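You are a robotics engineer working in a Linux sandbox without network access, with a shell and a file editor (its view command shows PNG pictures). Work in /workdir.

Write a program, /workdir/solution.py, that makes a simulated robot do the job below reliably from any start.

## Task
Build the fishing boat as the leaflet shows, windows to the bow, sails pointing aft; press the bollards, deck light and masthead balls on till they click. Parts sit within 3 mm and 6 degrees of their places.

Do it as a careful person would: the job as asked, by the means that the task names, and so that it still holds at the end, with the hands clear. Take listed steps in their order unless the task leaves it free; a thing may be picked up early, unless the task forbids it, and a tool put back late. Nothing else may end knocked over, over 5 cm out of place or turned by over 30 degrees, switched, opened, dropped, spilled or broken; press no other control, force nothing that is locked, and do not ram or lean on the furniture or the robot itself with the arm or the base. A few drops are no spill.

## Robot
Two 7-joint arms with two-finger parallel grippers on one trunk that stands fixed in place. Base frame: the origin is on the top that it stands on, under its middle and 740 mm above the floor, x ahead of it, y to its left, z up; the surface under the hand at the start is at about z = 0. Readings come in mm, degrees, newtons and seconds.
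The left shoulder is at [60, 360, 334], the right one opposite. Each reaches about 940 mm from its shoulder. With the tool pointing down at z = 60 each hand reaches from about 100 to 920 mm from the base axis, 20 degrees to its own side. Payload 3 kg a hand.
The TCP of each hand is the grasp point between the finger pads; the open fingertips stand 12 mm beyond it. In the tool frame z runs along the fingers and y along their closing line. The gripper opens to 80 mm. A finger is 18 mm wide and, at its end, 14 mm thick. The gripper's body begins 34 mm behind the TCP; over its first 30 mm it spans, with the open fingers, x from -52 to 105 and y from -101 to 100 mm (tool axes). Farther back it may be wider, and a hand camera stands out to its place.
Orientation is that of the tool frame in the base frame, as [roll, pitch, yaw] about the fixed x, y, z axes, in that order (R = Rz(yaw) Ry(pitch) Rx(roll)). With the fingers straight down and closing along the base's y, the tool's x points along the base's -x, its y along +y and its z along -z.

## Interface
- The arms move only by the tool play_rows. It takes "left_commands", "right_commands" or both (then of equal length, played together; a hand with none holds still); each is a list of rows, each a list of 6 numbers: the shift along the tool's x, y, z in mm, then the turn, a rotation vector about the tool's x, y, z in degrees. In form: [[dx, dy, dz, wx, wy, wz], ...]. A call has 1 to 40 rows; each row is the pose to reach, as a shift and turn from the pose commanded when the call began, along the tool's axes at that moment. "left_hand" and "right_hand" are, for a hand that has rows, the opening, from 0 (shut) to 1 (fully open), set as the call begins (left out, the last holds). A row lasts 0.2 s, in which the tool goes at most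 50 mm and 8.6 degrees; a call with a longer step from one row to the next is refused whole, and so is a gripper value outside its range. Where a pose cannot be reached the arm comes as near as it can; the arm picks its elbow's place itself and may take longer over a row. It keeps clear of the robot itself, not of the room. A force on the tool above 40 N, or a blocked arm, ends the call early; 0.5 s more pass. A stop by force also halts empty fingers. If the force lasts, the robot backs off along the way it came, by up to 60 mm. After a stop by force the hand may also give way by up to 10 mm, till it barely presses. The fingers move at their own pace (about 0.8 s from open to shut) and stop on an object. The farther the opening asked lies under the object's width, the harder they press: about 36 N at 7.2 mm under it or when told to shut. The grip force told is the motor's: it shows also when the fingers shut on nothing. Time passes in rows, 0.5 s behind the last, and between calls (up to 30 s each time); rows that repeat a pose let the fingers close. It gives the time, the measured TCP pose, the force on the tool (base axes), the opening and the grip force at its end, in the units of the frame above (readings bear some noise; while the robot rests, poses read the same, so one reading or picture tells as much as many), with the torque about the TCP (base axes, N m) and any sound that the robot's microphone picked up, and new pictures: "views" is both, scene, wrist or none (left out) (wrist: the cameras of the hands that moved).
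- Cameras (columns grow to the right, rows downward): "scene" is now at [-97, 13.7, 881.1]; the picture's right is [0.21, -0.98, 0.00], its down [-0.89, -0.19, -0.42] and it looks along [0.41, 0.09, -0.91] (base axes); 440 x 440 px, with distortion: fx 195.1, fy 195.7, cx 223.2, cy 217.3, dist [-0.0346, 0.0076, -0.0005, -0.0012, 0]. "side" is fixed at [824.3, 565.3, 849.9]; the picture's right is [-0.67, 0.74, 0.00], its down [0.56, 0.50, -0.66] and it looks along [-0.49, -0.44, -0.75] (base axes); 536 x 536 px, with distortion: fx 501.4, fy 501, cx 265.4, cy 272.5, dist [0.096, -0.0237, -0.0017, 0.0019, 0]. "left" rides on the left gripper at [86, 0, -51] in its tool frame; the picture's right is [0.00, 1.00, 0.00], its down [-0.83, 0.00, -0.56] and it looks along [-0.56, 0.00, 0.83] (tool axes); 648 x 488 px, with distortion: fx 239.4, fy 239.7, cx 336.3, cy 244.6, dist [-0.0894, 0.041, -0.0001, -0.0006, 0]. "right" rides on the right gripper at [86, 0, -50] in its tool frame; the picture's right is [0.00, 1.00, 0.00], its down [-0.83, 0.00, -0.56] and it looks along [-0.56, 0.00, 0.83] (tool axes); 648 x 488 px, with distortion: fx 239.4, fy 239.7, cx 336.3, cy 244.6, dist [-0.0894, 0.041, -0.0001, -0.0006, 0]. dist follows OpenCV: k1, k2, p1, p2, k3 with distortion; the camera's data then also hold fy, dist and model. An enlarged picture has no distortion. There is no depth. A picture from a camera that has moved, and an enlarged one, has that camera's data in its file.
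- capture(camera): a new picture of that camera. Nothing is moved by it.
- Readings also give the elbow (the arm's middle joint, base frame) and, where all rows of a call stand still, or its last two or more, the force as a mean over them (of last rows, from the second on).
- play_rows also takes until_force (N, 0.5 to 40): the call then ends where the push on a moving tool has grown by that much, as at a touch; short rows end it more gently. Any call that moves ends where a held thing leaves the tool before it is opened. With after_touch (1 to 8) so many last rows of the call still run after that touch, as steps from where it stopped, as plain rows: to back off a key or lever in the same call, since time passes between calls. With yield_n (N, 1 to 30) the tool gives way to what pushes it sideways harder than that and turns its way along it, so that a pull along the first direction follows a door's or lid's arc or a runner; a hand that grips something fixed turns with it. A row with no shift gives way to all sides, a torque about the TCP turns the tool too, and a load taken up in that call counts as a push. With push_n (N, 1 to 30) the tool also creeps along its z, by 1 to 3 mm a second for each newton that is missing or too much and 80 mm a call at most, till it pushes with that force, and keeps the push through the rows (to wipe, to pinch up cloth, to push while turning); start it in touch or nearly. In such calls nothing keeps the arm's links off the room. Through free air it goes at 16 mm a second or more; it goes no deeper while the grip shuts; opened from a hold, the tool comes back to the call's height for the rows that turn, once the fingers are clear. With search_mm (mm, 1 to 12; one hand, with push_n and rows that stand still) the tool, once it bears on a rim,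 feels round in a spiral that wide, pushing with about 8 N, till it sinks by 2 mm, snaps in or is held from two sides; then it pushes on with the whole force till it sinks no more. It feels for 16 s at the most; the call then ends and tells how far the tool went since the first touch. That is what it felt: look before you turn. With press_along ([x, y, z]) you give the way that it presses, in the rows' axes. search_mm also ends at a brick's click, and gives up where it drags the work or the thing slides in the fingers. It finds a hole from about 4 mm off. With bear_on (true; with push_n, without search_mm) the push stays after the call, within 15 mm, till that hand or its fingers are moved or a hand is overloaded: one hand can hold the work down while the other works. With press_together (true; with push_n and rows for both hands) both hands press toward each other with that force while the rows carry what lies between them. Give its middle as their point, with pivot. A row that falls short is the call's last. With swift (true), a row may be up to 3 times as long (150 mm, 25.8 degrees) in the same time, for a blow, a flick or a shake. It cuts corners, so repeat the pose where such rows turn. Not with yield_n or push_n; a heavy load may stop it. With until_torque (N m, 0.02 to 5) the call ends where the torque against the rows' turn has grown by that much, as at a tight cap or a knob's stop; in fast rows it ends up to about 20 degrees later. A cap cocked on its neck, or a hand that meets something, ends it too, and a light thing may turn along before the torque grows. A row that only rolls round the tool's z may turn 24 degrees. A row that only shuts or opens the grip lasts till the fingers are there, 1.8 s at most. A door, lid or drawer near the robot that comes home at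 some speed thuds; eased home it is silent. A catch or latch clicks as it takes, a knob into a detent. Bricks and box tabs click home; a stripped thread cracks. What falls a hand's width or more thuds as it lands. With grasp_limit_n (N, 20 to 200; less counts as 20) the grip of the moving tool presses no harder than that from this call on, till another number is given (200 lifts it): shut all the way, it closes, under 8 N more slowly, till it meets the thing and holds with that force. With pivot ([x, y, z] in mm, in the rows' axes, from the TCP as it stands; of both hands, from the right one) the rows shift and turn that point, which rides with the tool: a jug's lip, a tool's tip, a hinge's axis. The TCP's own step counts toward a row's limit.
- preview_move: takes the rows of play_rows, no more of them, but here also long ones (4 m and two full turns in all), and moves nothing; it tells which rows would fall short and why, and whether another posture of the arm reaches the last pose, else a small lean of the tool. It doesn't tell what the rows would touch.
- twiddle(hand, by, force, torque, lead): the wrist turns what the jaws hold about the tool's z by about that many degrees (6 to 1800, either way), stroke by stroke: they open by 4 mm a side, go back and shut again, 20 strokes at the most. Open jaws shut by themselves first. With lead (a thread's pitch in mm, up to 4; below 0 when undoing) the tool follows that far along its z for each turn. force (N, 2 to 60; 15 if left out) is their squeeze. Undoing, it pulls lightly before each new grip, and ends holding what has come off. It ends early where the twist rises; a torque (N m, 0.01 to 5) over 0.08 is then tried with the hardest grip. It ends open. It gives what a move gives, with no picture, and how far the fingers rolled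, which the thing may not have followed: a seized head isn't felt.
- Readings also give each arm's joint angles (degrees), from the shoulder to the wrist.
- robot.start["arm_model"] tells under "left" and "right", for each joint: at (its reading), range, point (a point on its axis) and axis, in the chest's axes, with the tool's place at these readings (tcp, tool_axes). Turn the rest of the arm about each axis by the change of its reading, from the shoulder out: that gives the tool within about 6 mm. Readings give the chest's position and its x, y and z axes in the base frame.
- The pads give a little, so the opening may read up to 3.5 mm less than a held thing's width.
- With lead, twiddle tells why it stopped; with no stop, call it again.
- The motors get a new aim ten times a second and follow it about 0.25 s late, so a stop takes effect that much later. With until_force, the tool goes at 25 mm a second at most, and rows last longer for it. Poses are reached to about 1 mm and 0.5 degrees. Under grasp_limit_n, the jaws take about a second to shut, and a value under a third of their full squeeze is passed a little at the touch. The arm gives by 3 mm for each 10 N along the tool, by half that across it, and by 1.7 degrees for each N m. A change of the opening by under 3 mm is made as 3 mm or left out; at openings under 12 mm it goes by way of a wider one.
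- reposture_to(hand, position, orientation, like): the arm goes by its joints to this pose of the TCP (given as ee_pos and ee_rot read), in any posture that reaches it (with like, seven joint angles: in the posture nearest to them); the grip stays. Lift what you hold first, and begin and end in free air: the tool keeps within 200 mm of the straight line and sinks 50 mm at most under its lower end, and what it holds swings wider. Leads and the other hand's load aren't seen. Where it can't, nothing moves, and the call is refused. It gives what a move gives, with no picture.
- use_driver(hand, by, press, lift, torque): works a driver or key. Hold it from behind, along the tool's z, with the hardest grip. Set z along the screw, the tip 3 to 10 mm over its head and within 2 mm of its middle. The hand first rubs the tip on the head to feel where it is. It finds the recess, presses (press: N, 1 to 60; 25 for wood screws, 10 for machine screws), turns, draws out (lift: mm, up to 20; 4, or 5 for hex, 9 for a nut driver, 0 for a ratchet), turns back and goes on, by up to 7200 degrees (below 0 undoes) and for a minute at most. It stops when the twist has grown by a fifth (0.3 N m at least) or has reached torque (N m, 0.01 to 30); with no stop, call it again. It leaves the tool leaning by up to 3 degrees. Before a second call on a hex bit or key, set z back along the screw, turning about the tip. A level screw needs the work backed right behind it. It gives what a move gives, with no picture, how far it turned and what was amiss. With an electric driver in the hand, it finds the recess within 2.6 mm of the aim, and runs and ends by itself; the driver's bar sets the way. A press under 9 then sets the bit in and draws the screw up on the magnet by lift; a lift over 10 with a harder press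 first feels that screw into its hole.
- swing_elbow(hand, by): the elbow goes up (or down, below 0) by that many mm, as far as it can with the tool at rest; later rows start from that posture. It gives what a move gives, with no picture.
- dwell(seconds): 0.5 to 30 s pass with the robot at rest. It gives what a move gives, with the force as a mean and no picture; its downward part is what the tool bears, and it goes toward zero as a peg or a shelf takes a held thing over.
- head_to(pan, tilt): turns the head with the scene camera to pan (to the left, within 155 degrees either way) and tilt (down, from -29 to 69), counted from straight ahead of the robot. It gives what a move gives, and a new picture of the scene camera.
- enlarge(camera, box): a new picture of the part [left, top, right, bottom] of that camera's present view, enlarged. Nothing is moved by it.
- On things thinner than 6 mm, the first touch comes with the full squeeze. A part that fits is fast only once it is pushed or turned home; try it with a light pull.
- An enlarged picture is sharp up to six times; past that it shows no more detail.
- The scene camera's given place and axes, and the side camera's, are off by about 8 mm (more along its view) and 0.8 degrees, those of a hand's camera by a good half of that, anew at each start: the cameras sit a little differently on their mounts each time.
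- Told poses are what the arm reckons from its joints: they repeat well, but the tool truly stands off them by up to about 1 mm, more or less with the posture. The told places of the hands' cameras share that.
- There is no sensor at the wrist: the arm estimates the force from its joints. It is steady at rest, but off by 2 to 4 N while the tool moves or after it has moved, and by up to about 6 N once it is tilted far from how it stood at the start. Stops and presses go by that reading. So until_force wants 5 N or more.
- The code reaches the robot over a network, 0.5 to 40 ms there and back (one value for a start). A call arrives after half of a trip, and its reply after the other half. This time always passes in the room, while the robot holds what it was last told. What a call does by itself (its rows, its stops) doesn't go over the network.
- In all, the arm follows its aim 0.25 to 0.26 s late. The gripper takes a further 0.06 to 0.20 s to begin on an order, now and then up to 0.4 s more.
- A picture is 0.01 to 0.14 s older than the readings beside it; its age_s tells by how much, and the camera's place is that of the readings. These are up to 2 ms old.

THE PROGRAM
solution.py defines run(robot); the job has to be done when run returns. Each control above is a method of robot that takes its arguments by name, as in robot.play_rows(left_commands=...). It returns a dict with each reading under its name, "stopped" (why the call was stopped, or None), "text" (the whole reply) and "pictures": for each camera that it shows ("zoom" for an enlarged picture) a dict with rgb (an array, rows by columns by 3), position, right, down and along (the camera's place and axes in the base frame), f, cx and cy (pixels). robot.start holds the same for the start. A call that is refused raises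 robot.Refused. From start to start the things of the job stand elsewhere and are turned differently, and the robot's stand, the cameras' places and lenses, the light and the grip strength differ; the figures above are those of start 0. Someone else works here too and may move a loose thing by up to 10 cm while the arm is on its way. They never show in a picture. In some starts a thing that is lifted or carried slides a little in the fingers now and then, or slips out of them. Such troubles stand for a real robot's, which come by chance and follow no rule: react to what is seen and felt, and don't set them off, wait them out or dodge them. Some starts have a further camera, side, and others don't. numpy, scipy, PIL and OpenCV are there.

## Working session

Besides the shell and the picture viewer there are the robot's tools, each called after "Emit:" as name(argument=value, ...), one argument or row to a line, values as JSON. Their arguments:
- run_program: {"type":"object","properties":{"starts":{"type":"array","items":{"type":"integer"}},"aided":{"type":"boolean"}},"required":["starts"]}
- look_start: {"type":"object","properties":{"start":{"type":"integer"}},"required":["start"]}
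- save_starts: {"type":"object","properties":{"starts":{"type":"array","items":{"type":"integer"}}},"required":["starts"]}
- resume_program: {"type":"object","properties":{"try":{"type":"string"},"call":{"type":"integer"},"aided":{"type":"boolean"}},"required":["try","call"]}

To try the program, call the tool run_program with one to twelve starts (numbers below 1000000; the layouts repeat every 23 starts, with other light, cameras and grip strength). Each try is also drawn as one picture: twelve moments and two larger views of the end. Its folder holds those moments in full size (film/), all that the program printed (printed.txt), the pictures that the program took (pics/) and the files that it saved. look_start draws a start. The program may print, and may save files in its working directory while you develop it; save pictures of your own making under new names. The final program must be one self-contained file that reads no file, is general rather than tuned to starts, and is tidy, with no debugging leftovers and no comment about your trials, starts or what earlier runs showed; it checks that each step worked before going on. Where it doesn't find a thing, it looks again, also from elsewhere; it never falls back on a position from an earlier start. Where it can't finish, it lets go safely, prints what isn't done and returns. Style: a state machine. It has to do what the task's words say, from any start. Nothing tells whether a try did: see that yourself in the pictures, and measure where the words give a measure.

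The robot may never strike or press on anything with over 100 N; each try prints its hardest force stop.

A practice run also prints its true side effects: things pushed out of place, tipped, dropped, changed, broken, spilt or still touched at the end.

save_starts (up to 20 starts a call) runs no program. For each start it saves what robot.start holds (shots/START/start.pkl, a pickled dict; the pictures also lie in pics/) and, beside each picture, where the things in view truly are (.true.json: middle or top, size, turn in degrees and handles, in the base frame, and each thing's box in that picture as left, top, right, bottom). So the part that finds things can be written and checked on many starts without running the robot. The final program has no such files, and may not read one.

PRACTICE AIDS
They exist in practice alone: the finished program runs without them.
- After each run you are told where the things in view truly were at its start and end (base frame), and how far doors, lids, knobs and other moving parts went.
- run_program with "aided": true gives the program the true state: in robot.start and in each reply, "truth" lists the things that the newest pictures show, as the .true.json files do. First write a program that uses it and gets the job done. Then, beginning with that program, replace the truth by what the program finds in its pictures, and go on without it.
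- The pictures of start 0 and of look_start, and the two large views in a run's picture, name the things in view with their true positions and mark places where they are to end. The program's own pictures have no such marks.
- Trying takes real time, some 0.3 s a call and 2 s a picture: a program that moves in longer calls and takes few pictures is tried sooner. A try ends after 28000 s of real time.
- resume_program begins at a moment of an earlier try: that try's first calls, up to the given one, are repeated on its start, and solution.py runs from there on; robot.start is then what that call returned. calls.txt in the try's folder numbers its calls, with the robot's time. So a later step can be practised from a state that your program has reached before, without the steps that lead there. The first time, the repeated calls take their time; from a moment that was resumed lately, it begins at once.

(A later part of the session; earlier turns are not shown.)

```bash
cd /workdir && python3 - <<'E'
import sys; sys.path.insert(0,'dev'); from ed import *
sub('g_plan.py','''    def square_picks(self, part):
''','''    def sidestep(self, arm, part, lean):
        """The shift that draws a gripped part from under the hull's overhang, or None if its way up is free."""
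        world, heights = self.world, np.arange(3, APPROACH, 3)
        q, spheres = np.tile(world.postures[arm], (len(heights), 1)), arm.opened(world.openings[arm])
        tools = raised(np.tile(arm.tool(q), (len(heights), 1, 1)), heights, lean)
        swept = np.concatenate(carry(part.pose, part.shape.surface(3)) + (tools - arm.tool(q))[:, None, :3, 3])

        def catching(shift):
            return max(PART_ROOM - HULL.shape.distance(carry(inverse(world.hull.pose), swept + shift)).min(), 0)

        def cost(shift):
            room = world.arm_room(arm, arm.follow(q, shifted(tools, shift)), spheres, [part]).min()
            return np.inf if np.isnan(room) else catching(shift) + max(-room, 0) + np.linalg.norm(shift) / 40

        shifts = np.concatenate([circle(radius, 0, count=12) for radius in (3, 7, 12, 20, 30)])
        return min(shifts, key=cost) if catching(0) else None

    def square_picks(self, part):
''')
sub('g_plan.py','''LEEWAY = 2.5            # how much of its margin it gives up where there is no other way
''','''LEEWAY = 2.5            # how much of its margin it gives up where there is no other way
PART_ROOM = 5.0         # what a part is to have between itself and the hull as it is lifted
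''')
sub('j_builder.py','''            raise Trouble("the grip missed the part")
''','''            raise Trouble("the grip missed the part")
        sidestep = None if parent else self.planner.sidestep(hand.arm, part, hand.lean)
        if sidestep is not None:
            hand.glide(shifted(raised(hand.pose, 3, hand.lean), sidestep), 5, until_force=10)
''')
sub('j_builder.py','''    CHECK = enum.auto()
''','''    CHECK = enum.auto()
    REVIEW = enum.auto()
''')
sub('j_builder.py','''        self.put_off = set()  ''','''        self.unsecured = [step for step in STEPS if not step.kind.pegged]       # these get a second check later
        self.put_off = set()  ''')
sub('j_builder.py','''        return State.PLAN if self.todo else State.FINISH
''','''        if not self.todo:
            return State.FINISH
        return State.REVIEW if self.step.racked and set(self.unsecured) - set(self.todo) else State.PLAN

    def review(self):
        """Before the rigging covers it, goes back to a part that no peg holds, to see that it is still in place."""
        step = next(step for step in self.unsecured if step not in self.todo)
        self.unsecured.remove(step)
        part = self.world.parts[step]
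        hand = self.go_and_look(carry(part.pose, part.shape.middle), 190, slants=(30, 20, 40),
                                side=self.world.hull.pose[:2, 0], skip=[part])
        if not hand:
            return State.PLAN
        wide = self.scout.wide(hand)
        if self.scout.track(wide, self.world.hull) is False:
            return State.LOOK_ROUND
        self.scout.measure_seat(hand, step, wide)
        self.todo.insert(0, step)
        self.hand, self.part, self.pushes, self.felt = hand, part, 0, False
        return State.CHECK
''')
sub('i_scout.py','np.outer(span(4, 0.5), seat[:3, :3] @ np.cross(axis, UP))','np.outer(span(9, 0.5), seat[:3, :3] @ np.cross(axis, UP))')
E
grep -n "def surface" -B2 src/b_shapes.py
cat > dev/opt.py <<'E'
OPT['stop']=lambda name,step: name=='approach' and step=='fore mast' and not B.unsecured
# displace one fish load behind the program's back
MIS={}
_so=Builder.set_on; _ck=Builder.check
def so(b):
    if not MIS:
        k=int(abs(REC.start['pictures']['scene']['rgb'].sum()))%6
        MIS.update(zip(('name','d','done'),[*[('orange fish load',(7,0,7.5)),('orange fish load',(4,0,7.5)),('teal fish load',(-6,0,7.5)),('teal fish load',(0,6,7.5)),('orange fish load',(3,-5,7.5)),(None,None)][k],0])); say('MIS',MIS); NOTES.append(str(MIS))
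    if b.step.name==MIS['name'] and not MIS['done']:
        MIS['done']=1; h=b.hand
        h.glide(shifted(b.seated_tool(1),b.world.hull.pose[:3,:3]@MIS['d']),3)
        return State.LET_GO
    return _so(b)
def ck(b):
    if MIS.get('done')==1:
        MIS['done']=2; return b.tick_off()
    return _ck(b)
Builder.set_on=so; Builder.check=ck
E
python3 build.py && python3 dev/lint.py; python3 build.py dev/tail.py dev/opt.py
cat > dev/w2.py <<'E'
exec(open('/workdir/dev/ev.py').read())
for run in runs(*A):
    L=looks(run)
    for e,f in zip(L,L[1:]):
        if e['state']=='take' and f['state']!='take':
            b=builder(run); W=b.world; by=restore(W,e)
            for h in b.hands.values(): W.postures[h.arm]=np.array(e['hands'][h.name]['q']); W.openings[h.arm]=e['open'][h.name]
            h=next(h for h in b.hands.values() if h.name==e['by']); p=by[e['part']]
            if p.parent is None:
                t=time.process_time(); s=b.planner.sidestep(h.arm,p,0.0)
                if s is not None: _print(run,e['call'],e['part'],(inverse(W.hull.pose)@p.pose)[:3,3],'shift',s@W.hull.pose[:3,:3],'%.1fs'%(time.process_time()-t))
E
time python3 dev/w2.py 52 49 48 2>&1 | tail -40
```

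```text
96-        return hidden
97-
98:    def surface(self, spacing):
unused top []
52_313 148 starboard bollard [-164.5  -26.6   61.8] shift [ -0.4 -30.    0. ] 1.1s
52_316 717 white sail [-183.6 -103.1    4.8] shift [-3.1  6.3 -0. ] 1.6s
52_316 738 white sail [-178.6 -106.1    7.7] shift [ 7.  -0.2  0. ] 1.2s
52_316 759 white sail [-179.  -106.     7.7] shift [ 25.5 -15.8   0. ] 1.3s
48_230 373 deck light [-38.4  -5.  128.1] shift [ 0. 20.  0.] 0.9s
48_230 381 deck light [-38.9  -4.7 128.1] shift [ 0. 20.  0.] 0.6s
48_230 389 deck light [-39.2  -4.9 128.1] shift [ 0. 20.  0.] 0.7s
48_230 400 deck light [-43.8   3.6 120.2] shift [ 0. 20.  0.] 0.6s
48_230 410 deck light [-46.7   4.8 120.2] shift [ 0. 12.  0.] 0.6s
48_230 431 deck light [-46.2   4.8 120.2] shift [ 0. 12.  0.] 0.6s
48_230 439 deck light [-46.3   4.6 120.2] shift [ 0. 12.  0.] 0.6s
48_230 448 deck light [-44.5   4.  120.2] shift [ 0. 20.  0.] 0.7s
real	0m29.231s
user	0m29.392s
sys	0m0.888s
```

```bash
cd /workdir && python3 - <<'E'
import sys; sys.path.insert(0,'dev'); from ed import *
sub('g_plan.py','''        return min(shifts, key=cost) if catching(0) else None
''','''        return min([np.zeros(3), *shifts], key=cost) if swept[:, 2].min() < DECK / 2 and catching(0) else None
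''')
E
python3 build.py dev/tail.py dev/opt.py; ls -d runs/*/events.pkl | cut -c6-8 | uniq -c | paste -sd' '; time python3 dev/w2.py 51 47 46 44 43 42 2>&1 | tail -40
```

```text
      6 021      10 022      10 023      12 029      12 030      12 031       6 032       1 033      12 034      12 035      12 036      12 037      12 038       1 040       1 041       1 042      10 043       6 044      12 046       1 047       4 048       4 049       4 051      12 052
[ WARN:0@2.500] global loadsave.cpp:275 findDecoder imread_('/workdir/shots/0/pics/000_zoom.png'): can't open/read file: check file path/integrity
Traceback (most recent call last):
  File "/workdir/dev/w2.py", line 6, in <module>
    b=builder(run); W=b.world; by=restore(W,e)
  File "<string>", line 17, in builder
  File "<string>", line 32, in __init__
  File "<string>", line 26, in with_pics
TypeError: 'NoneType' object is not subscriptable
real	0m3.301s
user	0m3.576s
sys	0m0.172s
```

```bash
cd /workdir && sed -i 's/^    L=looks(run)$/    try: L=looks(run); builder(run)\n    except Exception: continue/' dev/w2.py && time python3 dev/w2.py 46 44 43 38 37 2>&1 | grep -v WARN | tail -40
```

```text
44_193 205 orange sail [-111.5   81.     7.8] shift [0.2 7.  0. ] 3.7s
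44_199 162 orange sail [-147.6   51.8    8.2] shift [-1.3 11.9 -0. ] 2.9s
43_195 442 deck light [132.5  41.7   8.1] shift [0.1 3.  0. ] 1.0s
43_197 470 aft mast [-146.    28.9    5.9] shift [-0.1 30.   0. ] 1.3s
43_199 747 orange sail [-199.2   -2.3    8.1] shift [-1.2  2.8 -0. ] 3.0s
43_199 760 orange sail [-172.7    6.3    8.9] shift [-23.8  18.2  -0. ] 3.0s
43_199 771 orange sail [-173.6    6.4    8.2] shift [-23.8  18.2  -0. ] 2.9s
43_199 786 orange sail [-172.3   12.     8.2] shift [-23.8  18.2  -0. ] 3.3s
43_199 801 orange sail [-156.4    3.9    8.2] shift [0. 0. 0.] 3.2s
43_199 820 orange sail [-144.4   12.9    8.2] shift [0. 0. 0.] 2.9s
43_203 726 white sail [-170.4  -43.7    6.7] shift [-20.    0.2  -0. ] 1.5s
38_162 217 deckhouse [-127.7  100.3   -0. ] shift [-0.1  7.   0. ] 3.1s
real	1m12.259s
user	1m25.998s
sys	0m3.258s
```

Emit:
run_program(
  starts=[400,423,401,403,405,409,413,417],
  aided=true,
)

```text
start 400: the program ran to its end; ended at 592 s after 427 calls; force stops 0; side effects: none; picture: runs/056_start400/film.png
truly, at the start (base frame, mm): boat hull middle [272.0, 96.0, 68.0], turned -88.0 degrees; deckhouse middle [323.0, -319.0, 13.0], turned 134.0 degrees; wheelhouse middle [41.0, -188.0, 16.0], turned -138.0 degrees; cabin roof middle [280.0, -149.0, 8.0], turned 18.0 degrees; red side lamp middle [514.0, 158.0, 9.0], turned -64.0 degrees; green side lamp middle [265.0, 398.0, 9.0], turned -100.0 degrees; smokestack middle [375.0, -156.0, 23.0], turned 108.0 degrees; teal fish load middle [465.0, -163.0, 12.0], turned 118.0 degrees; orange fish load middle [563.0, -292.0, 12.0], turned 23.0 degrees; winch drum middle [144.0, -209.0, 11.0], turned 142.0 degrees; mast middle [415.0, 346.0, 82.0], turned -88.0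 degrees; orange sail middle [343.0, 379.0, 54.0], turned -88.0 degrees; mast middle [408.0, 496.0, 82.0], turned -88.0 degrees; white sail middle [339.0, 483.0, 48.0], turned -88.0 degrees; mast collar middle [171.0, 357.0, 8.0], turned -156.0 degrees; deck light middle [465.0, 156.0, 8.0], turned 172.0 degrees
truly, at the end (base frame, mm): boat hull middle [272.0, 94.0, 68.0], turned -88.0 degrees; deckhouse middle [270.0, 162.0, 75.0], turned -88.0 degrees; wheelhouse middle [270.0, 138.0, 104.0], turned -89.0 degrees; cabin roof middle [271.0, 138.0, 128.0], turned 92.0 degrees; red side lamp middle [291.0, 139.0, 137.0], turned -74.0 degrees; green side lamp middle [250.0, 137.0, 137.0], turned -68.0 degrees; smokestack middle [269.0, 184.0, 111.0], turned 155.0 degrees; teal fish load middle [273.0, 82.0, 74.0], turned 91.0 degrees; orange fish load middle [274.0, 43.0, 74.0], turned 92.0 degrees; winch drum middle [276.0, -46.0, 73.0], turned -141.0 degrees; mast middle [415.0, 346.0, 82.0], turned -88.0 degrees; orange sail middle [343.0, 379.0, 54.0], turned -88.0 degrees; mast middle [408.0, 496.0, 82.0], turned -88.0 degrees; white sail middle [339.0, 483.0, 48.0], turned -88.0 degrees; mast collar middle [429.0, 88.0, 8.0], turned -73.0 degrees; deck light middle [271.0, 137.0, 139.0], turned 2.0 degrees
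left 7 real 1148 | 1 {'name': None, 'd': None, 'done': 0}

start 423: the program ran to its end; ended at 729 s after 495 calls; force stops 0; side effects: none; picture: runs/056_start423/film.png
truly, at the start (base frame, mm): boat hull middle [272.0, 96.0, 68.0], turned -88.0 degrees; deckhouse middle [323.0, -319.0, 13.0], turned 134.0 degrees; wheelhouse middle [41.0, -188.0, 16.0], turned -138.0 degrees; cabin roof middle [280.0, -149.0, 8.0], turned 18.0 degrees; red side lamp middle [514.0, 158.0, 9.0], turned -64.0 degrees; green side lamp middle [265.0, 398.0, 9.0], turned -100.0 degrees; smokestack middle [375.0, -156.0, 23.0], turned 108.0 degrees; teal fish load middle [465.0, -163.0, 12.0], turned 118.0 degrees; orange fish load middle [563.0, -292.0, 12.0], turned 23.0 degrees; winch drum middle [144.0, -209.0, 11.0], turned 142.0 degrees; mast middle [415.0, 346.0, 82.0], turned -88.0 degrees; orange sail middle [343.0, 379.0, 54.0], turned -88.0 degrees; mast middle [408.0, 496.0, 82.0], turned -88.0 degrees; white sail middle [339.0, 483.0, 48.0], turned -88.0 degrees; mast collar middle [171.0, 358.0, 8.0], turned -156.0 degrees; deck light middle [465.0, 156.0, 8.0], turned 172.0 degrees
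truly, at the end (base frame, mm): boat hull middle [253.0, 63.0, 68.0], turned -89.0 degrees; deckhouse middle [252.0, 131.0, 75.0], turned -89.0 degrees; wheelhouse middle [253.0, 108.0, 104.0], turned -89.0 degrees; cabin roof middle [252.0, 108.0, 128.0], turned 91.0 degrees; red side lamp middle [273.0, 108.0, 137.0], turned -92.0 degrees; green side lamp middle [231.0, 107.0, 137.0], turned -50.0 degrees; smokestack middle [251.0, 154.0, 111.0], turned 139.0 degrees; teal fish load middle [254.0, 53.0, 74.0], turned 91.0 degrees; orange fish load middle [255.0, 15.0, 74.0], turned 91.0 degrees; winch drum middle [256.0, -76.0, 73.0], turned -132.0 degrees; mast middle [415.0, 346.0, 82.0], turned -88.0 degrees; orange sail middle [343.0, 379.0, 54.0], turned -88.0 degrees; mast middle [408.0, 496.0, 82.0], turned -88.0 degrees; white sail middle [339.0, 483.0, 48.0], turned -88.0 degrees; mast collar middle [430.0, 60.0, 8.0], turned -45.0 degrees; deck light middle [253.0, 107.0, 139.0], turned 4.0 degrees
left 7 real 1850 | 2 {'name': 'orange fish load', 'd': (7, 0, 7.5), 'done': 0}; [117] take: the fingers didn't get round the part

start 401: the program ran to its end; ended at 749 s after 563 calls; force stops 0; side effects: none; picture: runs/056_start401/film.png
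truly, at the start (base frame, mm): boat hull middle [285.0, -110.0, 68.0], turned -90.0 degrees; deckhouse middle [343.0, -579.0, 13.0], turned 71.0 degrees; wheelhouse middle [425.0, -244.0, 16.0], turned 72.0 degrees; cabin roof middle [90.0, -233.0, 8.0], turned 14.0 degrees; red side lamp middle [163.0, -12.0, 9.0], turned 150.0 degrees; green side lamp middle [338.0, 114.0, 9.0], turned -166.0 degrees; smokestack middle [375.0, -425.0, 23.0], turned -120.0 degrees; teal fish load middle [407.0, -23.0, 12.0], turned 40.0 degrees; orange fish load middle [313.0, -340.0, 12.0], turned 82.0 degrees; winch drum middle [426.0, -314.0, 11.0], turned 84.0 degrees; mast middle [389.0, 191.0, 82.0], turned -77.0 degrees; orange sail middle [313.0, 210.0, 54.0], turned -77.0 degrees; mast middle [356.0, 337.0, 82.0], turned -77.0 degrees; white sail middle [290.0, 312.0, 48.0], turned -77.0 degrees; mast collar middle [575.0, 186.0, 8.0], turned 80.0 degrees; deck light middle [248.0, -491.0, 8.0], turned -114.0 degrees
truly, at the end (base frame, mm): boat hull middle [285.0, -113.0, 68.0], turned -89.0 degrees; deckhouse middle [284.0, -45.0, 75.0], turned 91.0 degrees; wheelhouse middle [284.0, -69.0, 104.0], turned -88.0 degrees; cabin roof middle [284.0, -69.0, 128.0], turned 90.0 degrees; red side lamp middle [305.0, -69.0, 137.0], turned 105.0 degrees; green side lamp middle [263.0, -70.0, 137.0], turned 162.0 degrees; smokestack middle [283.0, -22.0, 111.0], turned -89.0 degrees; teal fish load middle [286.0, -124.0, 74.0], turned 92.0 degrees; orange fish load middle [284.0, -161.0, 78.0], turned 91.0 degrees; winch drum middle [289.0, -253.0, 73.0], turned 71.0 degrees; mast middle [389.0, 191.0, 82.0], turned -77.0 degrees; orange sail middle [313.0, 210.0, 54.0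], turned -77.0 degrees; mast middle [356.0, 337.0, 82.0], turned -77.0 degrees; white sail middle [290.0, 312.0, 48.0], turned -77.0 degrees; mast collar middle [575.0, 186.0, 8.0], turned 80.0 degrees; deck light middle [284.0, -69.0, 139.0], turned 0.0 degrees
left 7 real 1354 | 1 {'name': 'orange fish load', 'd': (3, -5, 7.5), 'done': 0}

start 403: the program ran to its end; ended at 707 s after 494 calls; force stops 0; side effects: none; picture: runs/056_start403/film.png
truly, at the start (base frame, mm): boat hull middle [295.0, 3.0, 68.0], turned -88.0 degrees; deckhouse middle [48.0, -111.0, 13.0], turned 36.0 degrees; wheelhouse middle [335.0, -375.0, 16.0], turned 155.0 degrees; cabin roof middle [175.0, -126.0, 8.0], turned 85.0 degrees; red side lamp middle [95.0, 75.0, 9.0], turned -39.0 degrees; green side lamp middle [167.0, 157.0, 9.0], turned -86.0 degrees; smokestack middle [463.0, -114.0, 23.0], turned -26.0 degrees; teal fish load middle [173.0, -277.0, 12.0], turned -47.0 degrees; orange fish load middle [361.0, -279.0, 12.0], turned -16.0 degrees; winch drum middle [412.0, -342.0, 11.0], turned 153.0 degrees; mast middle [461.0, 268.0, 82.0], turned -114.0 degrees; orange sail middle [411.0, 330.0, 54.0], turned -114.0 degrees; mast middle [522.0, 405.0, 82.0], turned -114.0 degrees; white sail middle [453.0, 425.0, 48.0], turned -114.0 degrees; mast collar middle [277.0, 297.0, 8.0], turned -173.0 degrees; deck light middle [216.0, -397.0, 8.0], turned -89.0 degrees
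truly, at the end (base frame, mm): boat hull middle [295.0, 3.0, 68.0], turned -88.0 degrees; deckhouse middle [293.0, 71.0, 75.0], turned -88.0 degrees; wheelhouse middle [294.0, 47.0, 104.0], turned -88.0 degrees; cabin roof middle [294.0, 47.0, 128.0], turned -89.0 degrees; red side lamp middle [314.0, 48.0, 137.0], turned -68.0 degrees; green side lamp middle [273.0, 47.0, 137.0], turned -114.0 degrees; smokestack middle [292.0, 94.0, 111.0], turned -10.0 degrees; teal fish load middle [300.0, -9.0, 78.0], turned 92.0 degrees; orange fish load middle [297.0, -47.0, 74.0], turned -88.0 degrees; winch drum middle [301.0, -136.0, 73.0], turned 155.0 degrees; mast middle [461.0, 268.0, 82.0], turned -114.0 degrees; orange sail middle [411.0, 330.0, 54.0], turned -114.0 degrees; mast middle [522.0, 405.0, 82.0], turned -114.0 degrees; white sail middle [453.0, 425.0, 48.0], turned -114.0 degrees; mast collar middle [277.0, 297.0, 8.0], turned -173.0 degrees; deck light middle [294.0, 47.0, 140.0], turned 16.0 degrees
left 7 real 1374 | 1 {'name': 'teal fish load', 'd': (0, 6, 7.5), 'done': 0}

start 405: the program ran to its end; ended at 682 s after 493 calls; force stops 0; side effects: none; picture: runs/056_start405/film.png
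truly, at the start (base frame, mm): boat hull middle [278.0, 78.0, 68.0], turned 91.0 degrees; deckhouse middle [142.0, -100.0, 13.0], turned 151.0 degrees; wheelhouse middle [143.0, -235.0, 16.0], turned 135.0 degrees; cabin roof middle [108.0, 106.0, 8.0], turned 20.0 degrees; red side lamp middle [385.0, 103.0, 9.0], turned -5.0 degrees; green side lamp middle [472.0, 308.0, 9.0], turned -137.0 degrees; smokestack middle [385.0, -42.0, 23.0], turned 3.0 degrees; teal fish load middle [299.0, -388.0, 12.0], turned 144.0 degrees; orange fish load middle [354.0, -160.0, 12.0], turned -59.0 degrees; winch drum middle [470.0, -132.0, 11.0], turned -129.0 degrees; mast middle [363.0, 346.0, 82.0], turned -68.0 degrees; orange sail middle [285.0, 353.0, 54.0], turned -68.0 degrees; mast middle [307.0, 485.0, 82.0], turned -68.0 degrees; white sail middle [246.0, 449.0, 48.0], turned -68.0 degrees; mast collar middle [117.0, 225.0, 8.0], turned -17.0 degrees; deck light middle [401.0, 28.0, 8.0], turned 89.0 degrees
truly, at the end (base frame, mm): boat hull middle [278.0, 78.0, 68.0], turned 91.0 degrees; deckhouse middle [280.0, 10.0, 75.0], turned -89.0 degrees; wheelhouse middle [279.0, 34.0, 104.0], turned 91.0 degrees; cabin roof middle [279.0, 33.0, 128.0], turned -90.0 degrees; red side lamp middle [259.0, 33.0, 137.0], turned 8.0 degrees; green side lamp middle [300.0, 33.0, 137.0], turned 179.0 degrees; smokestack middle [280.0, -13.0, 111.0], turned 1.0 degrees; teal fish load middle [278.0, 86.0, 78.0], turned -89.0 degrees; orange fish load middle [278.0, 127.0, 74.0], turned 91.0 degrees; winch drum middle [276.0, 218.0, 73.0], turned -86.0 degrees; mast middle [363.0, 346.0, 82.0], turned -68.0 degrees; orange sail middle [285.0, 353.0, 54.0], turned -68.0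 degrees; mast middle [307.0, 485.0, 82.0], turned -68.0 degrees; white sail middle [246.0, 449.0, 48.0], turned -68.0 degrees; mast collar middle [117.0, 225.0, 8.0], turned -17.0 degrees; deck light middle [279.0, 34.0, 139.0], turned -14.0 degrees
left 7 real 1337 | 1 {'name': 'teal fish load', 'd': (-6, 0, 7.5), 'done': 0}

start 409: the program ran to its end; ended at 685 s after 501 calls; force stops 0; side effects: none; picture: runs/056_start409/film.png
truly, at the start (base frame, mm): boat hull middle [195.0, 75.0, 68.0], turned 62.0 degrees; deckhouse middle [479.0, -138.0, 13.0], turned 93.0 degrees; wheelhouse middle [439.0, -321.0, 16.0], turned 87.0 degrees; cabin roof middle [444.0, -417.0, 8.0], turned 73.0 degrees; red side lamp middle [366.0, 126.0, 9.0], turned 80.0 degrees; green side lamp middle [391.0, 237.0, 9.0], turned -151.0 degrees; smokestack middle [151.0, -152.0, 23.0], turned -17.0 degrees; teal fish load middle [97.0, -201.0, 12.0], turned -13.0 degrees; orange fish load middle [229.0, -230.0, 12.0], turned 102.0 degrees; winch drum middle [632.0, -158.0, 11.0], turned 164.0 degrees; mast middle [339.0, 328.0, 82.0], turned -80.0 degrees; orange sail middle [264.0, 351.0, 54.0], turned -80.0 degrees; mast middle [314.0, 476.0, 82.0], turned -80.0 degrees; white sail middle [247.0, 454.0, 48.0], turned -80.0 degrees; mast collar middle [528.0, 348.0, 8.0], turned -134.0 degrees; deck light middle [303.0, -499.0, 8.0], turned -166.0 degrees
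truly, at the end (base frame, mm): boat hull middle [195.0, 75.0, 68.0], turned 62.0 degrees; deckhouse middle [164.0, 14.0, 75.0], turned -118.0 degrees; wheelhouse middle [175.0, 36.0, 104.0], turned 63.0 degrees; cabin roof middle [175.0, 36.0, 128.0], turned -117.0 degrees; red side lamp middle [157.0, 45.0, 137.0], turned 53.0 degrees; green side lamp middle [193.0, 26.0, 137.0], turned -149.0 degrees; smokestack middle [153.0, -6.0, 111.0], turned 1.0 degrees; teal fish load middle [201.0, 85.0, 74.0], turned 63.0 degrees; orange fish load middle [217.0, 119.0, 74.0], turned -117.0 degrees; winch drum middle [260.0, 198.0, 73.0], turned 166.0 degrees; mast middle [339.0, 328.0, 82.0], turned -80.0 degrees; orange sail middle [264.0, 351.0, 54.0], turned -80.0 degrees; mast middle [314.0, 476.0, 82.0], turned -80.0 degrees; white sail middle [247.0, 454.0, 48.0], turned -80.0 degrees; mast collar middle [528.0, 348.0, 8.0], turned -134.0 degrees; deck light middle [175.0, 36.0, 139.0], turned -28.0 degrees
left 7 real 1470 | 3 {'name': 'teal fish load', 'd': (0, 6, 7.5), 'done': 0}; [96] take: the part is not where it was; [216] take: a part slipped in the right hand

start 413: the program ran to its end; ended at 794 s after 520 calls; force stops 3, the hardest at 71 N; side effects: none; picture: runs/056_start413/film.png
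truly, at the start (base frame, mm): boat hull middle [170.0, -77.0, 68.0], turned -74.0 degrees; deckhouse middle [252.0, -377.0, 13.0], turned 10.0 degrees; wheelhouse middle [102.0, -562.0, 16.0], turned -66.0 degrees; cabin roof middle [422.0, -417.0, 8.0], turned -26.0 degrees; red side lamp middle [307.0, -107.0, 9.0], turned 53.0 degrees; green side lamp middle [379.0, 32.0, 9.0], turned 27.0 degrees; smokestack middle [314.0, -500.0, 23.0], turned -139.0 degrees; teal fish load middle [461.0, -294.0, 12.0], turned -94.0 degrees; orange fish load middle [531.0, -365.0, 12.0], turned 147.0 degrees; winch drum middle [367.0, -12.0, 11.0], turned 152.0 degrees; mast middle [456.0, 174.0, 82.0], turned -94.0 degrees; orange sail middle [389.0, 214.0, 54.0], turned -94.0 degrees; mast middle [466.0, 323.0, 82.0], turned -94.0 degrees; white sail middle [396.0, 318.0, 48.0], turned -94.0 degrees; deck light middle [235.0, -533.0, 8.0], turned 133.0 degrees; bollard middle [396.0, -116.0, 9.0], turned -80.0 degrees
truly, at the end (base frame, mm): boat hull middle [134.0, -78.0, 68.0], turned -91.0 degrees; deckhouse middle [135.0, -11.0, 75.0], turned -90.0 degrees; wheelhouse middle [134.0, -34.0, 104.0], turned -91.0 degrees; cabin roof middle [134.0, -34.0, 128.0], turned -92.0 degrees; red side lamp middle [155.0, -35.0, 137.0], turned 8.0 degrees; green side lamp middle [114.0, -34.0, 137.0], turned -169.0 degrees; smokestack middle [135.0, 13.0, 111.0], turned -94.0 degrees; teal fish load middle [133.0, -89.0, 74.0], turned -91.0 degrees; orange fish load middle [133.0, -130.0, 78.0], turned -91.0 degrees; winch drum middle [133.0, -218.0, 73.0], turned -162.0 degrees; mast middle [456.0, 174.0, 82.0], turned -94.0 degrees; orange sail middle [389.0, 214.0, 54.0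], turned -94.0 degrees; mast middle [466.0, 323.0, 82.0], turned -94.0 degrees; white sail middle [396.0, 318.0, 48.0], turned -94.0 degrees; deck light middle [135.0, -34.0, 139.0], turned -1.0 degrees; bollard middle [110.0, 88.0, 71.0], turned 59.0 degrees
left 7 real 1797 | 2 {'name': 'orange fish load', 'd': (4, 0, 7.5), 'done': 0}; [238] take: the part is not where it was

start 417: the program ran to its end; ended at 1097 s after 703 calls; force stops 0; side effects: none; picture: runs/056_start417/film.png
truly, at the start (base frame, mm): boat hull middle [288.0, 55.0, 68.0], turned -90.0 degrees; deckhouse middle [217.0, -316.0, 13.0], turned 109.0 degrees; wheelhouse middle [456.0, -49.0, 16.0], turned 26.0 degrees; cabin roof middle [95.0, -175.0, 8.0], turned -119.0 degrees; red side lamp middle [429.0, 352.0, 9.0], turned 16.0 degrees; green side lamp middle [176.0, 403.0, 9.0], turned -78.0 degrees; smokestack middle [450.0, -247.0, 23.0], turned 58.0 degrees; teal fish load middle [429.0, -143.0, 12.0], turned -3.0 degrees; orange fish load middle [408.0, 70.0, 12.0], turned 96.0 degrees; winch drum middle [278.0, -207.0, 11.0], turned -127.0 degrees; mast middle [363.0, 430.0, 82.0], turned -66.0 degrees; orange sail middle [284.0, 434.0, 54.0], turned -66.0 degrees; mast middle [301.0, 567.0, 82.0], turned -66.0 degrees; white sail middle [242.0, 528.0, 48.0], turned -66.0 degrees; mast collar middle [491.0, 255.0, 8.0], turned -74.0 degrees; deck light middle [81.0, 43.0, 8.0], turned -80.0 degrees
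truly, at the end (base frame, mm): boat hull middle [288.0, 54.0, 68.0], turned -90.0 degrees; deckhouse middle [287.0, 122.0, 75.0], turned -89.0 degrees; wheelhouse middle [287.0, 99.0, 104.0], turned -90.0 degrees; cabin roof middle [287.0, 99.0, 128.0], turned -89.0 degrees; red side lamp middle [307.0, 99.0, 137.0], turned 32.0 degrees; green side lamp middle [266.0, 99.0, 137.0], turned -53.0 degrees; smokestack middle [287.0, 145.0, 111.0], turned 119.0 degrees; teal fish load middle [287.0, 44.0, 78.0], turned 90.0 degrees; orange fish load middle [288.0, 5.0, 74.0], turned 91.0 degrees; winch drum middle [289.0, -85.0, 73.0], turned -173.0 degrees; mast middle [289.0, -45.0, 132.0], turned -119.0 degrees; orange sail middle [290.0, -9.0, 143.0], turned -91.0 degrees; mast middle [287.0, 192.0, 132.0], turned -146.0 degrees; white sail middle [287.0, 216.0, 133.0], turned -89.0 degrees; mast collar middle [289.0, -47.0, 94.0], turned -120.0 degrees; deck light middle [287.0, 99.0, 139.0], turned -163.0 degrees
left 0 real 1954 | 6 [428] plan: no way to bring the green side lamp to its place; [462] plan: no way to bring the green side lamp to its place; [498] plan: no way to bring the green side lamp to its place; [526] plan: no way to bring the green side lamp to its place
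```

```bash
cd /workdir && for s in 400 423 401 403 405 409 413 417; do echo "=== $s"; grep -m1 MIS runs/056_start$s/log.txt; awk '/== review/{f=1} f' runs/056_start$s/log.txt | grep -E '== |measure_fitted|BLOCKED|transfer' | head -22 | cut -c1-150 | sed -E 's/ t=[0-9]+ m[0-9]+//'; done; grep -n -i "force" runs/056_start413/log.txt | grep -v -E "until_force=[0-9]+ -> [^A-Za-z]*F[^A-Za-z]*w [0-9. ]*$" | grep -i -E "stop|over" | cut -c1-330 | head -20
```

```text
=== 400
[101] MIS {'name': None, 'd': None, 'done': 0}
[419] == review fore mast
[422] == check orange fish load
[423]   measure_fitted: 1 cover 0.93 share 0.46 off [-0.1, 0.02, 0.29] [-0.0, -0.0, 0.2] 0.8s
[423] == review fore mast
[426] == check teal fish load
[427]   measure_fitted: 1 cover 0.87 share 0.62 off [0.12, 0.36, -0.06] [-0.1, -0.0, -0.4] 0.8s
[427] == plan fore mast
[427]   transfer: right cost 4.0 (pick 2.9 place 1.0) w10/22 grip [ -0.  -0. 116.] tilt 0 slant 0/0 q [63. 57.  1. 50. -1. 74. 31.] -> [ 60. -14.  -2.
[427] == approach fore mast
=== 423
[89] MIS {'name': 'orange fish load', 'd': (7, 0, 7.5), 'done': 0}
[487] == review fore mast
[490] == check orange fish load
[491]   measure_fitted: 1 cover 0.87 share 0.60 off [-0.21, 0.2, 0.29] [-0.0, -0.1, 0.1] 0.8s
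[491] == review fore mast
[494] == check teal fish load
[495]   measure_fitted: 1 cover 0.88 share 0.66 off [-0.03, -0.04, 0.24] [0.0, -0.0, 0.3] 0.6s
[495] == plan fore mast
[495]   transfer: right cost 4.5 (pick 3.0 place 1.5) w10/22 grip [  0.   0. 116.] tilt 0 slant 0/0 q [64. 56. -2. 50.  2. 73. 31.] -> [ 60. -21.  -1.
[495] == approach fore mast
=== 401
[82] MIS {'name': 'orange fish load', 'd': (3, -5, 7.5), 'done': 0}
[466] == review fore mast
[469] == check orange fish load
[470]   measure_fitted: 1 cover 0.95 share 0.50 off [-0.05, -9.2, 2.84] [-6.9, -0.0, 0.1] 0.7s
[473]   measure_fitted: 2 cover 0.83 share 0.42 off [-0.14, -9.13, 3.01] [-6.9, -0.0, -0.6] 1.4s
[473] == push_home orange fish load
[485] == check orange fish load
[486]   measure_fitted: 1 cover 0.86 share 0.59 off [-0.04, -6.04, 3.96] [-11.1, -0.1, 1.5] 0.7s
[489]   measure_fitted: 2 cover 0.91 share 0.69 off [0.01, -6.11, 3.71] [-11.4, 0.0, 1.5] 1.4s
[489] == push_home orange fish load
[502] == check orange fish load
[503]   measure_fitted: 1 cover 0.86 share 0.29 off [0.02, 0.06, 0.02] [-0.0, -0.0, 0.3] 0.8s
[506]   measure_fitted: 2 cover 0.87 share 0.28 off [-0.05, 0.03, -0.04] [-0.1, -0.0, -0.5] 1.0s
[506] == search orange fish load
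[509]   measure_fitted: 1 cover 0.90 share 0.62 off [0.22, -3.0, 2.7] [-7.0, 0.1, 0.2] 0.8s
[509] == search orange fish load
[509] == survey orange fish load
[509]   transfer: left cost 7.4 (pick 6.0 place 1.4) w44/60 grip [-0. -0. 26.] tilt 0 slant 7/0 q [  22.   25.   45.  120.  -15.   45. -193.] -> [  42
[509]   transfer: left cost 3.0 (pick 2.6 place 0.4) w10/22 grip [  0.  -0. 116.] tilt 0 slant 0/0 q [ 21. -18.   7. 160.   4.  38.  37.] -> [ 68.  18
[509]   transfer: right cost 3.7 (pick 1.9 place 0.8) w10/22 grip [  0.  -0. 116.] tilt 0 slant 0/0 q [69. 46. -3. 69.  2. 65. 23.] -> [ 54. -10.   7.
[509]   transfer: left cost 9.9 (pick 0.7 place 9.2) w19/31 grip [-0. -0. 14.] tilt 0 slant 0/0 q [ 20.  23.  -1. 129.   1.  29.   3.] -> [ 65.  17.  
[509]   transfer: left cost 7.7 (pick 5.8 place 1.9) w16/28 grip [ 0.  0. 86.] tilt 0 slant 0/0 q [ -9. -33.  54. 167.  42.  42. -71.] -> [ 71.  13.  
[509]   transfer: right cost 6.9 (pick 1.4 place 4.6) w16/28 grip [ 0.  0. 70.] tilt 0 slant 0/0 q [ 70.  35.  -1.  94.   0.  51. -33.] -> [ 37. -17. 
=== 403
[67] MIS {'name': 'teal fish load', 'd': (0, 6, 7.5), 'done': 0}
[455] == review fore mast
[458] == check orange fish load
[459]   measure_fitted: 1 cover 0.96 share 0.64 off [0.29, 0.08, -0.22] [-0.0, 0.0, -0.1] 0.6s
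[459] == review fore mast
[462] == check teal fish load
[463]   measure_fitted: 1 cover 0.86 share 0.68 off [-0.11, 8.37, 4.93] [12.9, -0.2, -0.3] 0.7s
[466]   measure_fitted: 2 cover 0.87 share 0.66 off [-0.17, 8.38, 4.83] [12.8, -0.3, -0.3] 1.3s
[466] == push_home teal fish load
[477] == check teal fish load
[478]   measure_fitted: 1 cover 0.90 share 0.62 off [0.11, 6.65, 4.04] [11.0, 0.0, 0.3] 0.7s
[481]   measure_fitted: 2 cover 0.89 share 0.65 off [0.14, 6.57, 3.92] [11.3, -0.1, 0.3] 1.2s
[481] == push_home teal fish load
[493] == check teal fish load
[494]   measure_fitted: 1 cover 0.82 share 0.36 off [-0.06, -0.07, 0.06] [0.0, -0.0, -0.0] 0.7s
[494] == plan fore mast
[494]   transfer: right cost 3.5 (pick 1.7 place 1.9) w10/22 grip [ -0.  -0. 116.] tilt 0 slant 0/0 q [  58.   43.   -1.   74.    1.   63. -129.] -> [
[494] == approach fore mast
=== 405
[73] MIS {'name': 'teal fish load', 'd': (-6, 0, 7.5), 'done': 0}
[465] == review fore mast
[468] == check orange fish load
[469]   measure_fitted: 1 cover 0.97 share 0.51 off [-0.21, -0.06, 0.17] [0.0, -0.1, -0.2] 0.7s
[469] == review fore mast
[472] == check teal fish load
[473]   measure_fitted: 1 cover 0.89 share 0.47 off [-7.75, -0.19, 5.38] [-0.2, 18.9, 2.0] 0.6s
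[479]   measure_fitted: 2 cover 0.90 share 0.48 off [-7.87, -0.28, 5.47] [-0.3, 18.7, 2.6] 1.2s
[479] == push_home teal fish load
[492] == check teal fish load
[493]   measure_fitted: 1 cover 0.87 share 0.33 off [0.05, 0.1, -0.01] [-0.0, 0.0, 0.0] 0.7s
[493] == plan fore mast
[493]   transfer: right cost 2.2 (pick 1.7 place 0.5) w10/22 grip [  0.   0. 116.] tilt 0 slant 0/0 q [65. 49.  3. 63. -2. 68. 15.] -> [ 69.  13.  -1.
[493] == approach fore mast
=== 409
[82] MIS {'name': 'teal fish load', 'd': (0, 6, 7.5), 'done': 0}
[443] == review fore mast
[449] == check orange fish load
[450]   measure_fitted: 1 cover 0.93 share 0.55 off [-0.05, -0.19, -0.07] [0.1, -0.1, 0.1] 0.7s
[450] == review fore mast
[453] == check teal fish load
[454]   measure_fitted: 1 cover 0.86 share 0.75 off [0.04, 3.77, 3.98] [11.1, -0.3, -0.5] 0.8s
[457]   measure_fitted: 2 cover 0.87 share 0.74 off [-0.14, 4.03, 3.81] [11.1, -0.5, -0.3] 1.4s
[457] == push_home teal fish load
[469] == check teal fish load
[470]   measure_fitted: 1 cover 0.82 share 0.32 off [-0.01, 0.25, 23.87] [179.9, -0.2, 0.0] 0.7s
[473]   measure_fitted: 2 cover 0.84 share 0.39 off [-0.1, 0.35, 23.88] [180.0, -0.5, 0.1] 1.2s
[473] == push_home teal fish load
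[473] == check teal fish load
[474]   measure_fitted: 1 cover 0.83 share 0.59 off [-0.22, 4.08, 4.94] [13.0, -0.4, -1.8] 0.6s
[477]   measure_fitted: 2 cover 0.84 share 0.56 off [-0.09, 4.01, 4.84] [13.0, -0.3, -1.8] 1.2s
[477] == plan teal fish load
[477]   transfer: right cost 10.2 (pick 8.1 place 2.1) w44/62 grip [ 1.   0.  25.9] tilt 15 slant 20/15 q [  49.    9.   19.  133.   15.   53. -185.] 
[477] == approach teal fish load
[481] == take teal fish load
[487] == carry teal fish load
[490] == sight teal fish load
[492] == aim teal fish load
=== 413
[100] MIS {'name': 'orange fish load', 'd': (4, 0, 7.5), 'done': 0}
[488] == review fore mast
[495] == check orange fish load
[496]   measure_fitted: 1 cover 0.88 share 0.55 off [5.88, -0.21, 5.27] [-0.0, -19.0, -0.4] 0.7s
[500]   measure_fitted: 2 cover 0.79 share 0.51 off [5.93, -0.23, 5.41] [-0.1, -19.0, -0.4] 1.3s
[500] == push_home orange fish load
[515] == check orange fish load
[516]   measure_fitted: 1 cover 0.93 share 0.36 off [0.09, -0.06, -0.08] [0.0, 0.0, -0.2] 0.6s
[516] == review fore mast
[519] == check teal fish load
[520]   measure_fitted: 1 cover 0.88 share 0.58 off [-0.08, -0.41, -0.05] [0.2, -0.1, -0.7] 0.6s
[520] == plan fore mast
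[520]   transfer: left cost 8.6 (pick 6.0 place 2.6) w10/22 grip [  1.9  -0.  115.5] tilt 28 slant 28/28 q [  28.    8.   -1.  127.   -3.   73. -185.]
[520] == approach fore mast
=== 417
[77] MIS {'name': 'teal fish load', 'd': (-6, 0, 7.5), 'done': 0}
[605] == review white sail
[608] == check orange fish load
[609]   measure_fitted: 1 cover 0.96 share 0.69 off [0.1, -0.05, -0.14] [-0.0, -0.0, 0.4] 0.7s
[609] == review white sail
[612] == check teal fish load
[613]   measure_fitted: 1 cover 0.92 share 0.52 off [-0.12, 0.07, 0.03] [-0.0, -0.1, -0.3] 0.7s
[613] == plan white sail
[613]   transfer: left cost 16.1 (pick 12.4 place 2.9) w16/28 grip [ 2.8  1.1 68.6] tilt 50 slant 50/50 q [-41. -16.  33. 168. -35.  63. -28.] -> [  4
[613] == approach white sail
[621] == take white sail
[627] == carry white sail
[629] == sight white sail
[632] == aim white sail
[634] == set_on white sail
[636] == let_go white sail
[638] == check white sail
[644]   measure_fitted: 2 cover 0.92 share 0.51 off [-0.02, 0.64, 0.17] [-0.5, -0.1, -0.4] 3.8s
[644] == plan fore masthead ball
[644]   transfer: right cost 4.8 (pick 4.0 place 0.8) w15/27 grip [-0. -0. 14.] tilt 0 slant 0/0 q [ 37.  41.  20.  99. -20.  44.  98.] -> [ 54. -22. 
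[644] == approach fore masthead ball
[650] == take fore masthead ball
[656] == carry fore masthead ball
177:   [75] l rows27 [-13.5  52.2  -0.1   0.    0.   20. ] until_force=20 -> [134.3, -115.6, 75.3] F [1.7, 0.9, -1.0] w 54.0 24.4 stopped in row 24 (left hand): the force on the tool passed its limit at 40 N (the readings are from after the stop); the commanded pose is now the measured one
178:   [76] l rows1 [0. 0. 0. 0. 0. 0.] left_hand=0.85 -> [133.8, -115.9, 74.8] F [0.7, -0.1, 1.4] w 63.9 0.0 stopped in row 1 (left hand): the force on the tool passed its limit at 71 N (the readings are from after the stop); the commanded pose is now the measured one
288:   [125] r rows7 [-2.7 -0.1 10.   0.   0.   0. ] until_force=7 -> [161.9, 87.2, 78.2] F [1.3, 0.2, 2.4] w 13.8 23.9 stopped in row 7 (right hand): the force on the tool changed by as much as was asked; the commanded pose now lies on the row's line, as far along as the tool got
298:   [135] r rows1 [-0.7  0.   1.3  0.   0.   0. ]  -> [162.6, 87.0, 76.4] F [1.3, 1.0, 3.3] w 13.8 23.6 stopped in row 1 (right hand): the force on the tool passed its limit at 40 N (the readings are from after the stop); the commanded pose is now the measured one
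527:   [312] r rows5 [-3.4  0.   6.3  0.   0.   0. ] until_force=7 -> [136.4, 13.1, 155.3] F [0.7, -0.6, 1.9] w 24.3 24.3 stopped in row 5 (right hand): the force on the tool changed by as much as was asked; the commanded pose now lies on the row's line, as far along as the tool got
642:   [407] r rows8 [-10.9  -0.    0.    0.    0.    0. ] until_force=7 -> [140.8, -34.4, 147.8] F [0.8, -0.4, -0.5] w 15.3 24.2 stopped in row 7 (right hand): the force on the tool changed by as much as was asked; the commanded pose now lies on the row's line, as far along as the tool got
709:   [457] r rows5 [-0.  -0.   7.3  0.   0.   0. ] until_force=7 -> [155.3, -34.3, 147.7] F [1.3, -0.8, 2.3] w 12.0 24.0 stopped in row 5 (right hand): the force on the tool changed by as much as was asked; the commanded pose now lies on the row's line, as far along as the tool got
```

```bash
cd /workdir && bash dev/seg.sh 56_413 66 80 "rows|==|STOP"; bash dev/seg.sh 56_413 124 140 "rows|==|STOP"; cat > dev/w3.py <<'E'
exec(open('/workdir/dev/ev.py').read())
run='56_413'; L=looks(run); e=[e for e in L if e['call']>76][0]
b=builder(run); W=b.world; by=restore(W,e); _print(pp(W.hull.pose))
for h in b.hands.values(): W.postures[h.arm]=np.array(e['hands'][h.name]['q'])
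arm=W.arms[1]
for c in (72,73,74,75,76,77):
    r=b.fake.by[c][3]
    if 'left_joint angles' not in r: continue
    q=np.array(r['left_joint angles']); S=arm.opened(r['left_grip_width']); C=arm.centres(q,S)[0]
    _print(c,q,r['left_elbow'],'room',W.arm_room(arm,q,arm.bulk))
    out=[]
    for t in W.things():
        d=t.shape.distance(carry(inverse(t.pose),C))-S['radius']; d[S['link']<2]=999; k=d.argmin()
        if d[k]<30: out.append((kname(t.kind),t.pose[:2,3].round().tolist(),round(d[k],1),int(S['link'][k]),C[k].round().tolist()))
    _print('   ',out)
E
python3 dev/w3.py; ls runs/056_start413/pics | grep -E '^0[6-9][0-9]_.*png' | paste -sd' '; ls runs/056_start413/film
```

```text
[67] == search winch drum t=93 m310
[67] == survey winch drum t=93 m310
[67] == make_room winch drum t=93 m310
[71] l rows1 [0. 0 0. 0 0. 0.] left_hand=0.85 -> [180, -114.0, 150.4] F [0.6, 1.4, -1.3] w 68.1 0
[73] l rows15 [ 0.5 0.1 75. 0 0. 0 ] uf=10 -> [180, -114.2, 75.7] F [-0.8, 0.7, 0.5] w 68.1 0
[74] l rows1 [0. 0 0. 0 0. 0.] left_hand=0 -> [180.1, -114.2, 75.6] F [-1.3, 0.4, 0.7] w 54.0 23.9
[75] l rows27 [-13.5 52.2 -0.1 0 0. 20. ] uf=20 -> [134.3, -115.6, 75.3] F [1.7, 0.9, -1.0] w 54.0 24.4 stopped in row 24 (left hand): the force on the tool passed its limit a
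[76] l rows1 [0. 0 0. 0 0. 0.] left_hand=0.85 -> [133.8, -115.9, 74.8] F [0.7, -0.1, 1.4] w 63.9 0 stopped in row 1 (left hand): the force on the tool passed its limit at 71 N
[77] l rows7 [ 0.1 -0.3 -75.9 0 0. 0 ] -> [134.5, -115.9, 150.8] F [-1.2, -0.6, 0.1] w 54.0 0.1
[77] == search winch drum t=145 m310
[124] == press port bollard t=240 m310
[125] r rows7 [-2.7 -0.1 10. 0 0. 0 ] uf=7 -> [161.9, 87.2, 78.2] F [1.3, 0.2, 2.4] w 13.8 23.9 stopped in row 7 (right hand): the force on the tool changed by as much as was 
[126] r rows1 [-0.5 -0.1 1.3 0 0. 0 ] -> [162.0, 87.3, 78.1] F [0.9, -0.6, 4.4] w 13.8 23.9
[127] r rows1 [-0.4 -0.2 1.3 0 0. 0 ] -> [162.2, 87.3, 78.0] F [0.6, -0.1, 9.8] w 13.8 23.8
[128] r rows1 [-0.4 -0.1 1.4 0 0. 0 ] -> [162.4, 87.4, 77.9] F [0.5, -1.1, 12.8] w 13.8 23.9
[129] r rows1 [ 0.8 0 -3. 0 0. 0 ] -> [162.4, 87.0, 78.0] F [1.1, 0.6, 5.3] w 13.8 24.0
[131] r rows1 [-0.5 0 1.3 0 0. 0 ] -> [162.6, 87.2, 78.1] F [0.5, -0.8, 8.2] w 13.8 24.3
[132] r rows1 [-0.3 -0.2 1.4 0 0. 0 ] -> [162.6, 87.2, 78.0] F [-0.3, -1.3, 13.5] w 13.8 24.3
[133] r rows1 [-0.2 -0.2 1.4 0 0. 0 ] -> [162.7, 87.2, 77.8] F [-0.7, -2.3, 16.3] w 13.8 24.3
[134] r rows1 [0 -0.3 1.4 0 0. 0 ] -> [162.8, 87.4, 76.4] F [2.3, 1.7, 10.9] w 13.8 24.4
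[135] r rows1 [-0.7 0 1.3 0 0. 0 ] -> [162.6, 87.0, 76.4] F [1.3, 1.0, 3.3] w 13.8 23.6 stopped in row 1 (right hand): the force on the tool passed its limit at 40 N (the read
[136] == let_go port bollard t=249 m310
[137] r rows1 [0. 0 0. 0 0. 0.] right_hand=0.28 -> [162.6, 87.1, 76.4] F [1.5, 1.2, 1.0] w 21.6 0
[138] r rows5 [ 13.4 0.1 -49.5 0 0. 0 ] -> [162.2, 87.0, 127.4] F [-0.3, 0.4, 0.1] w 21.6 0.1
[138] == check port bollard t=251 m310
[139] == push_home port bollard t=251 m310
(134.67 -75.69 -0.00 | yaw -90.2 lean 0.0)
73 [  20.2   31.4   50.4  135.6  -48.    32.8 -144.8] [235.0, 228.1, 575.9] room [-97.6]
    [('hull', [135.0, -76.0], np.float64(-0.0), 6, [144.0, -124.0, 72.0])]
74 [  20.2   31.4   50.3  135.6  -48.1   32.8 -144.7] [235.0, 228.1, 575.9] room [-98.2]
    [('hull', [135.0, -76.0], np.float64(-0.4), 6, [150.0, -116.0, 72.0])]
75 [  22.    32.5   53.3  136.8  -51.8   33.5 -153.1] [231.0, 219.9, 574.0] room [-77.2]
    [('hull', [135.0, -76.0], np.float64(-0.2), 6, [104.0, -109.0, 66.0])]
76 [  22.    32.6   53.3  136.7  -51.9   33.5 -153.3] [231.1, 219.0, 573.9] room [-77.1]
    [('hull', [135.0, -76.0], np.float64(0.7), 6, [100.0, -121.0, 66.0])]
77 [   6.6   23.9   71.9  139.   -37.7   39.4 -162.8] [201.9, 265.1, 613.0] room [-103.7]
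    []
063_left.png 064_zoom.png 068_left.png 069_zoom.png 070_zoom.png 071_zoom.png 072_zoom.png 073_zoom.png 074_zoom.png 077_left.png 078_zoom.png 079_zoom.png 080_zoom.png 086_left.png 099_right.png
00_0s.png
01_26s.png
02_52s.png
03_83s.png
04_143s.png
05_208s.png
06_257s.png
07_340s.png
08_431s.png
09_537s.png
10_664s.png
11_794s.png
```

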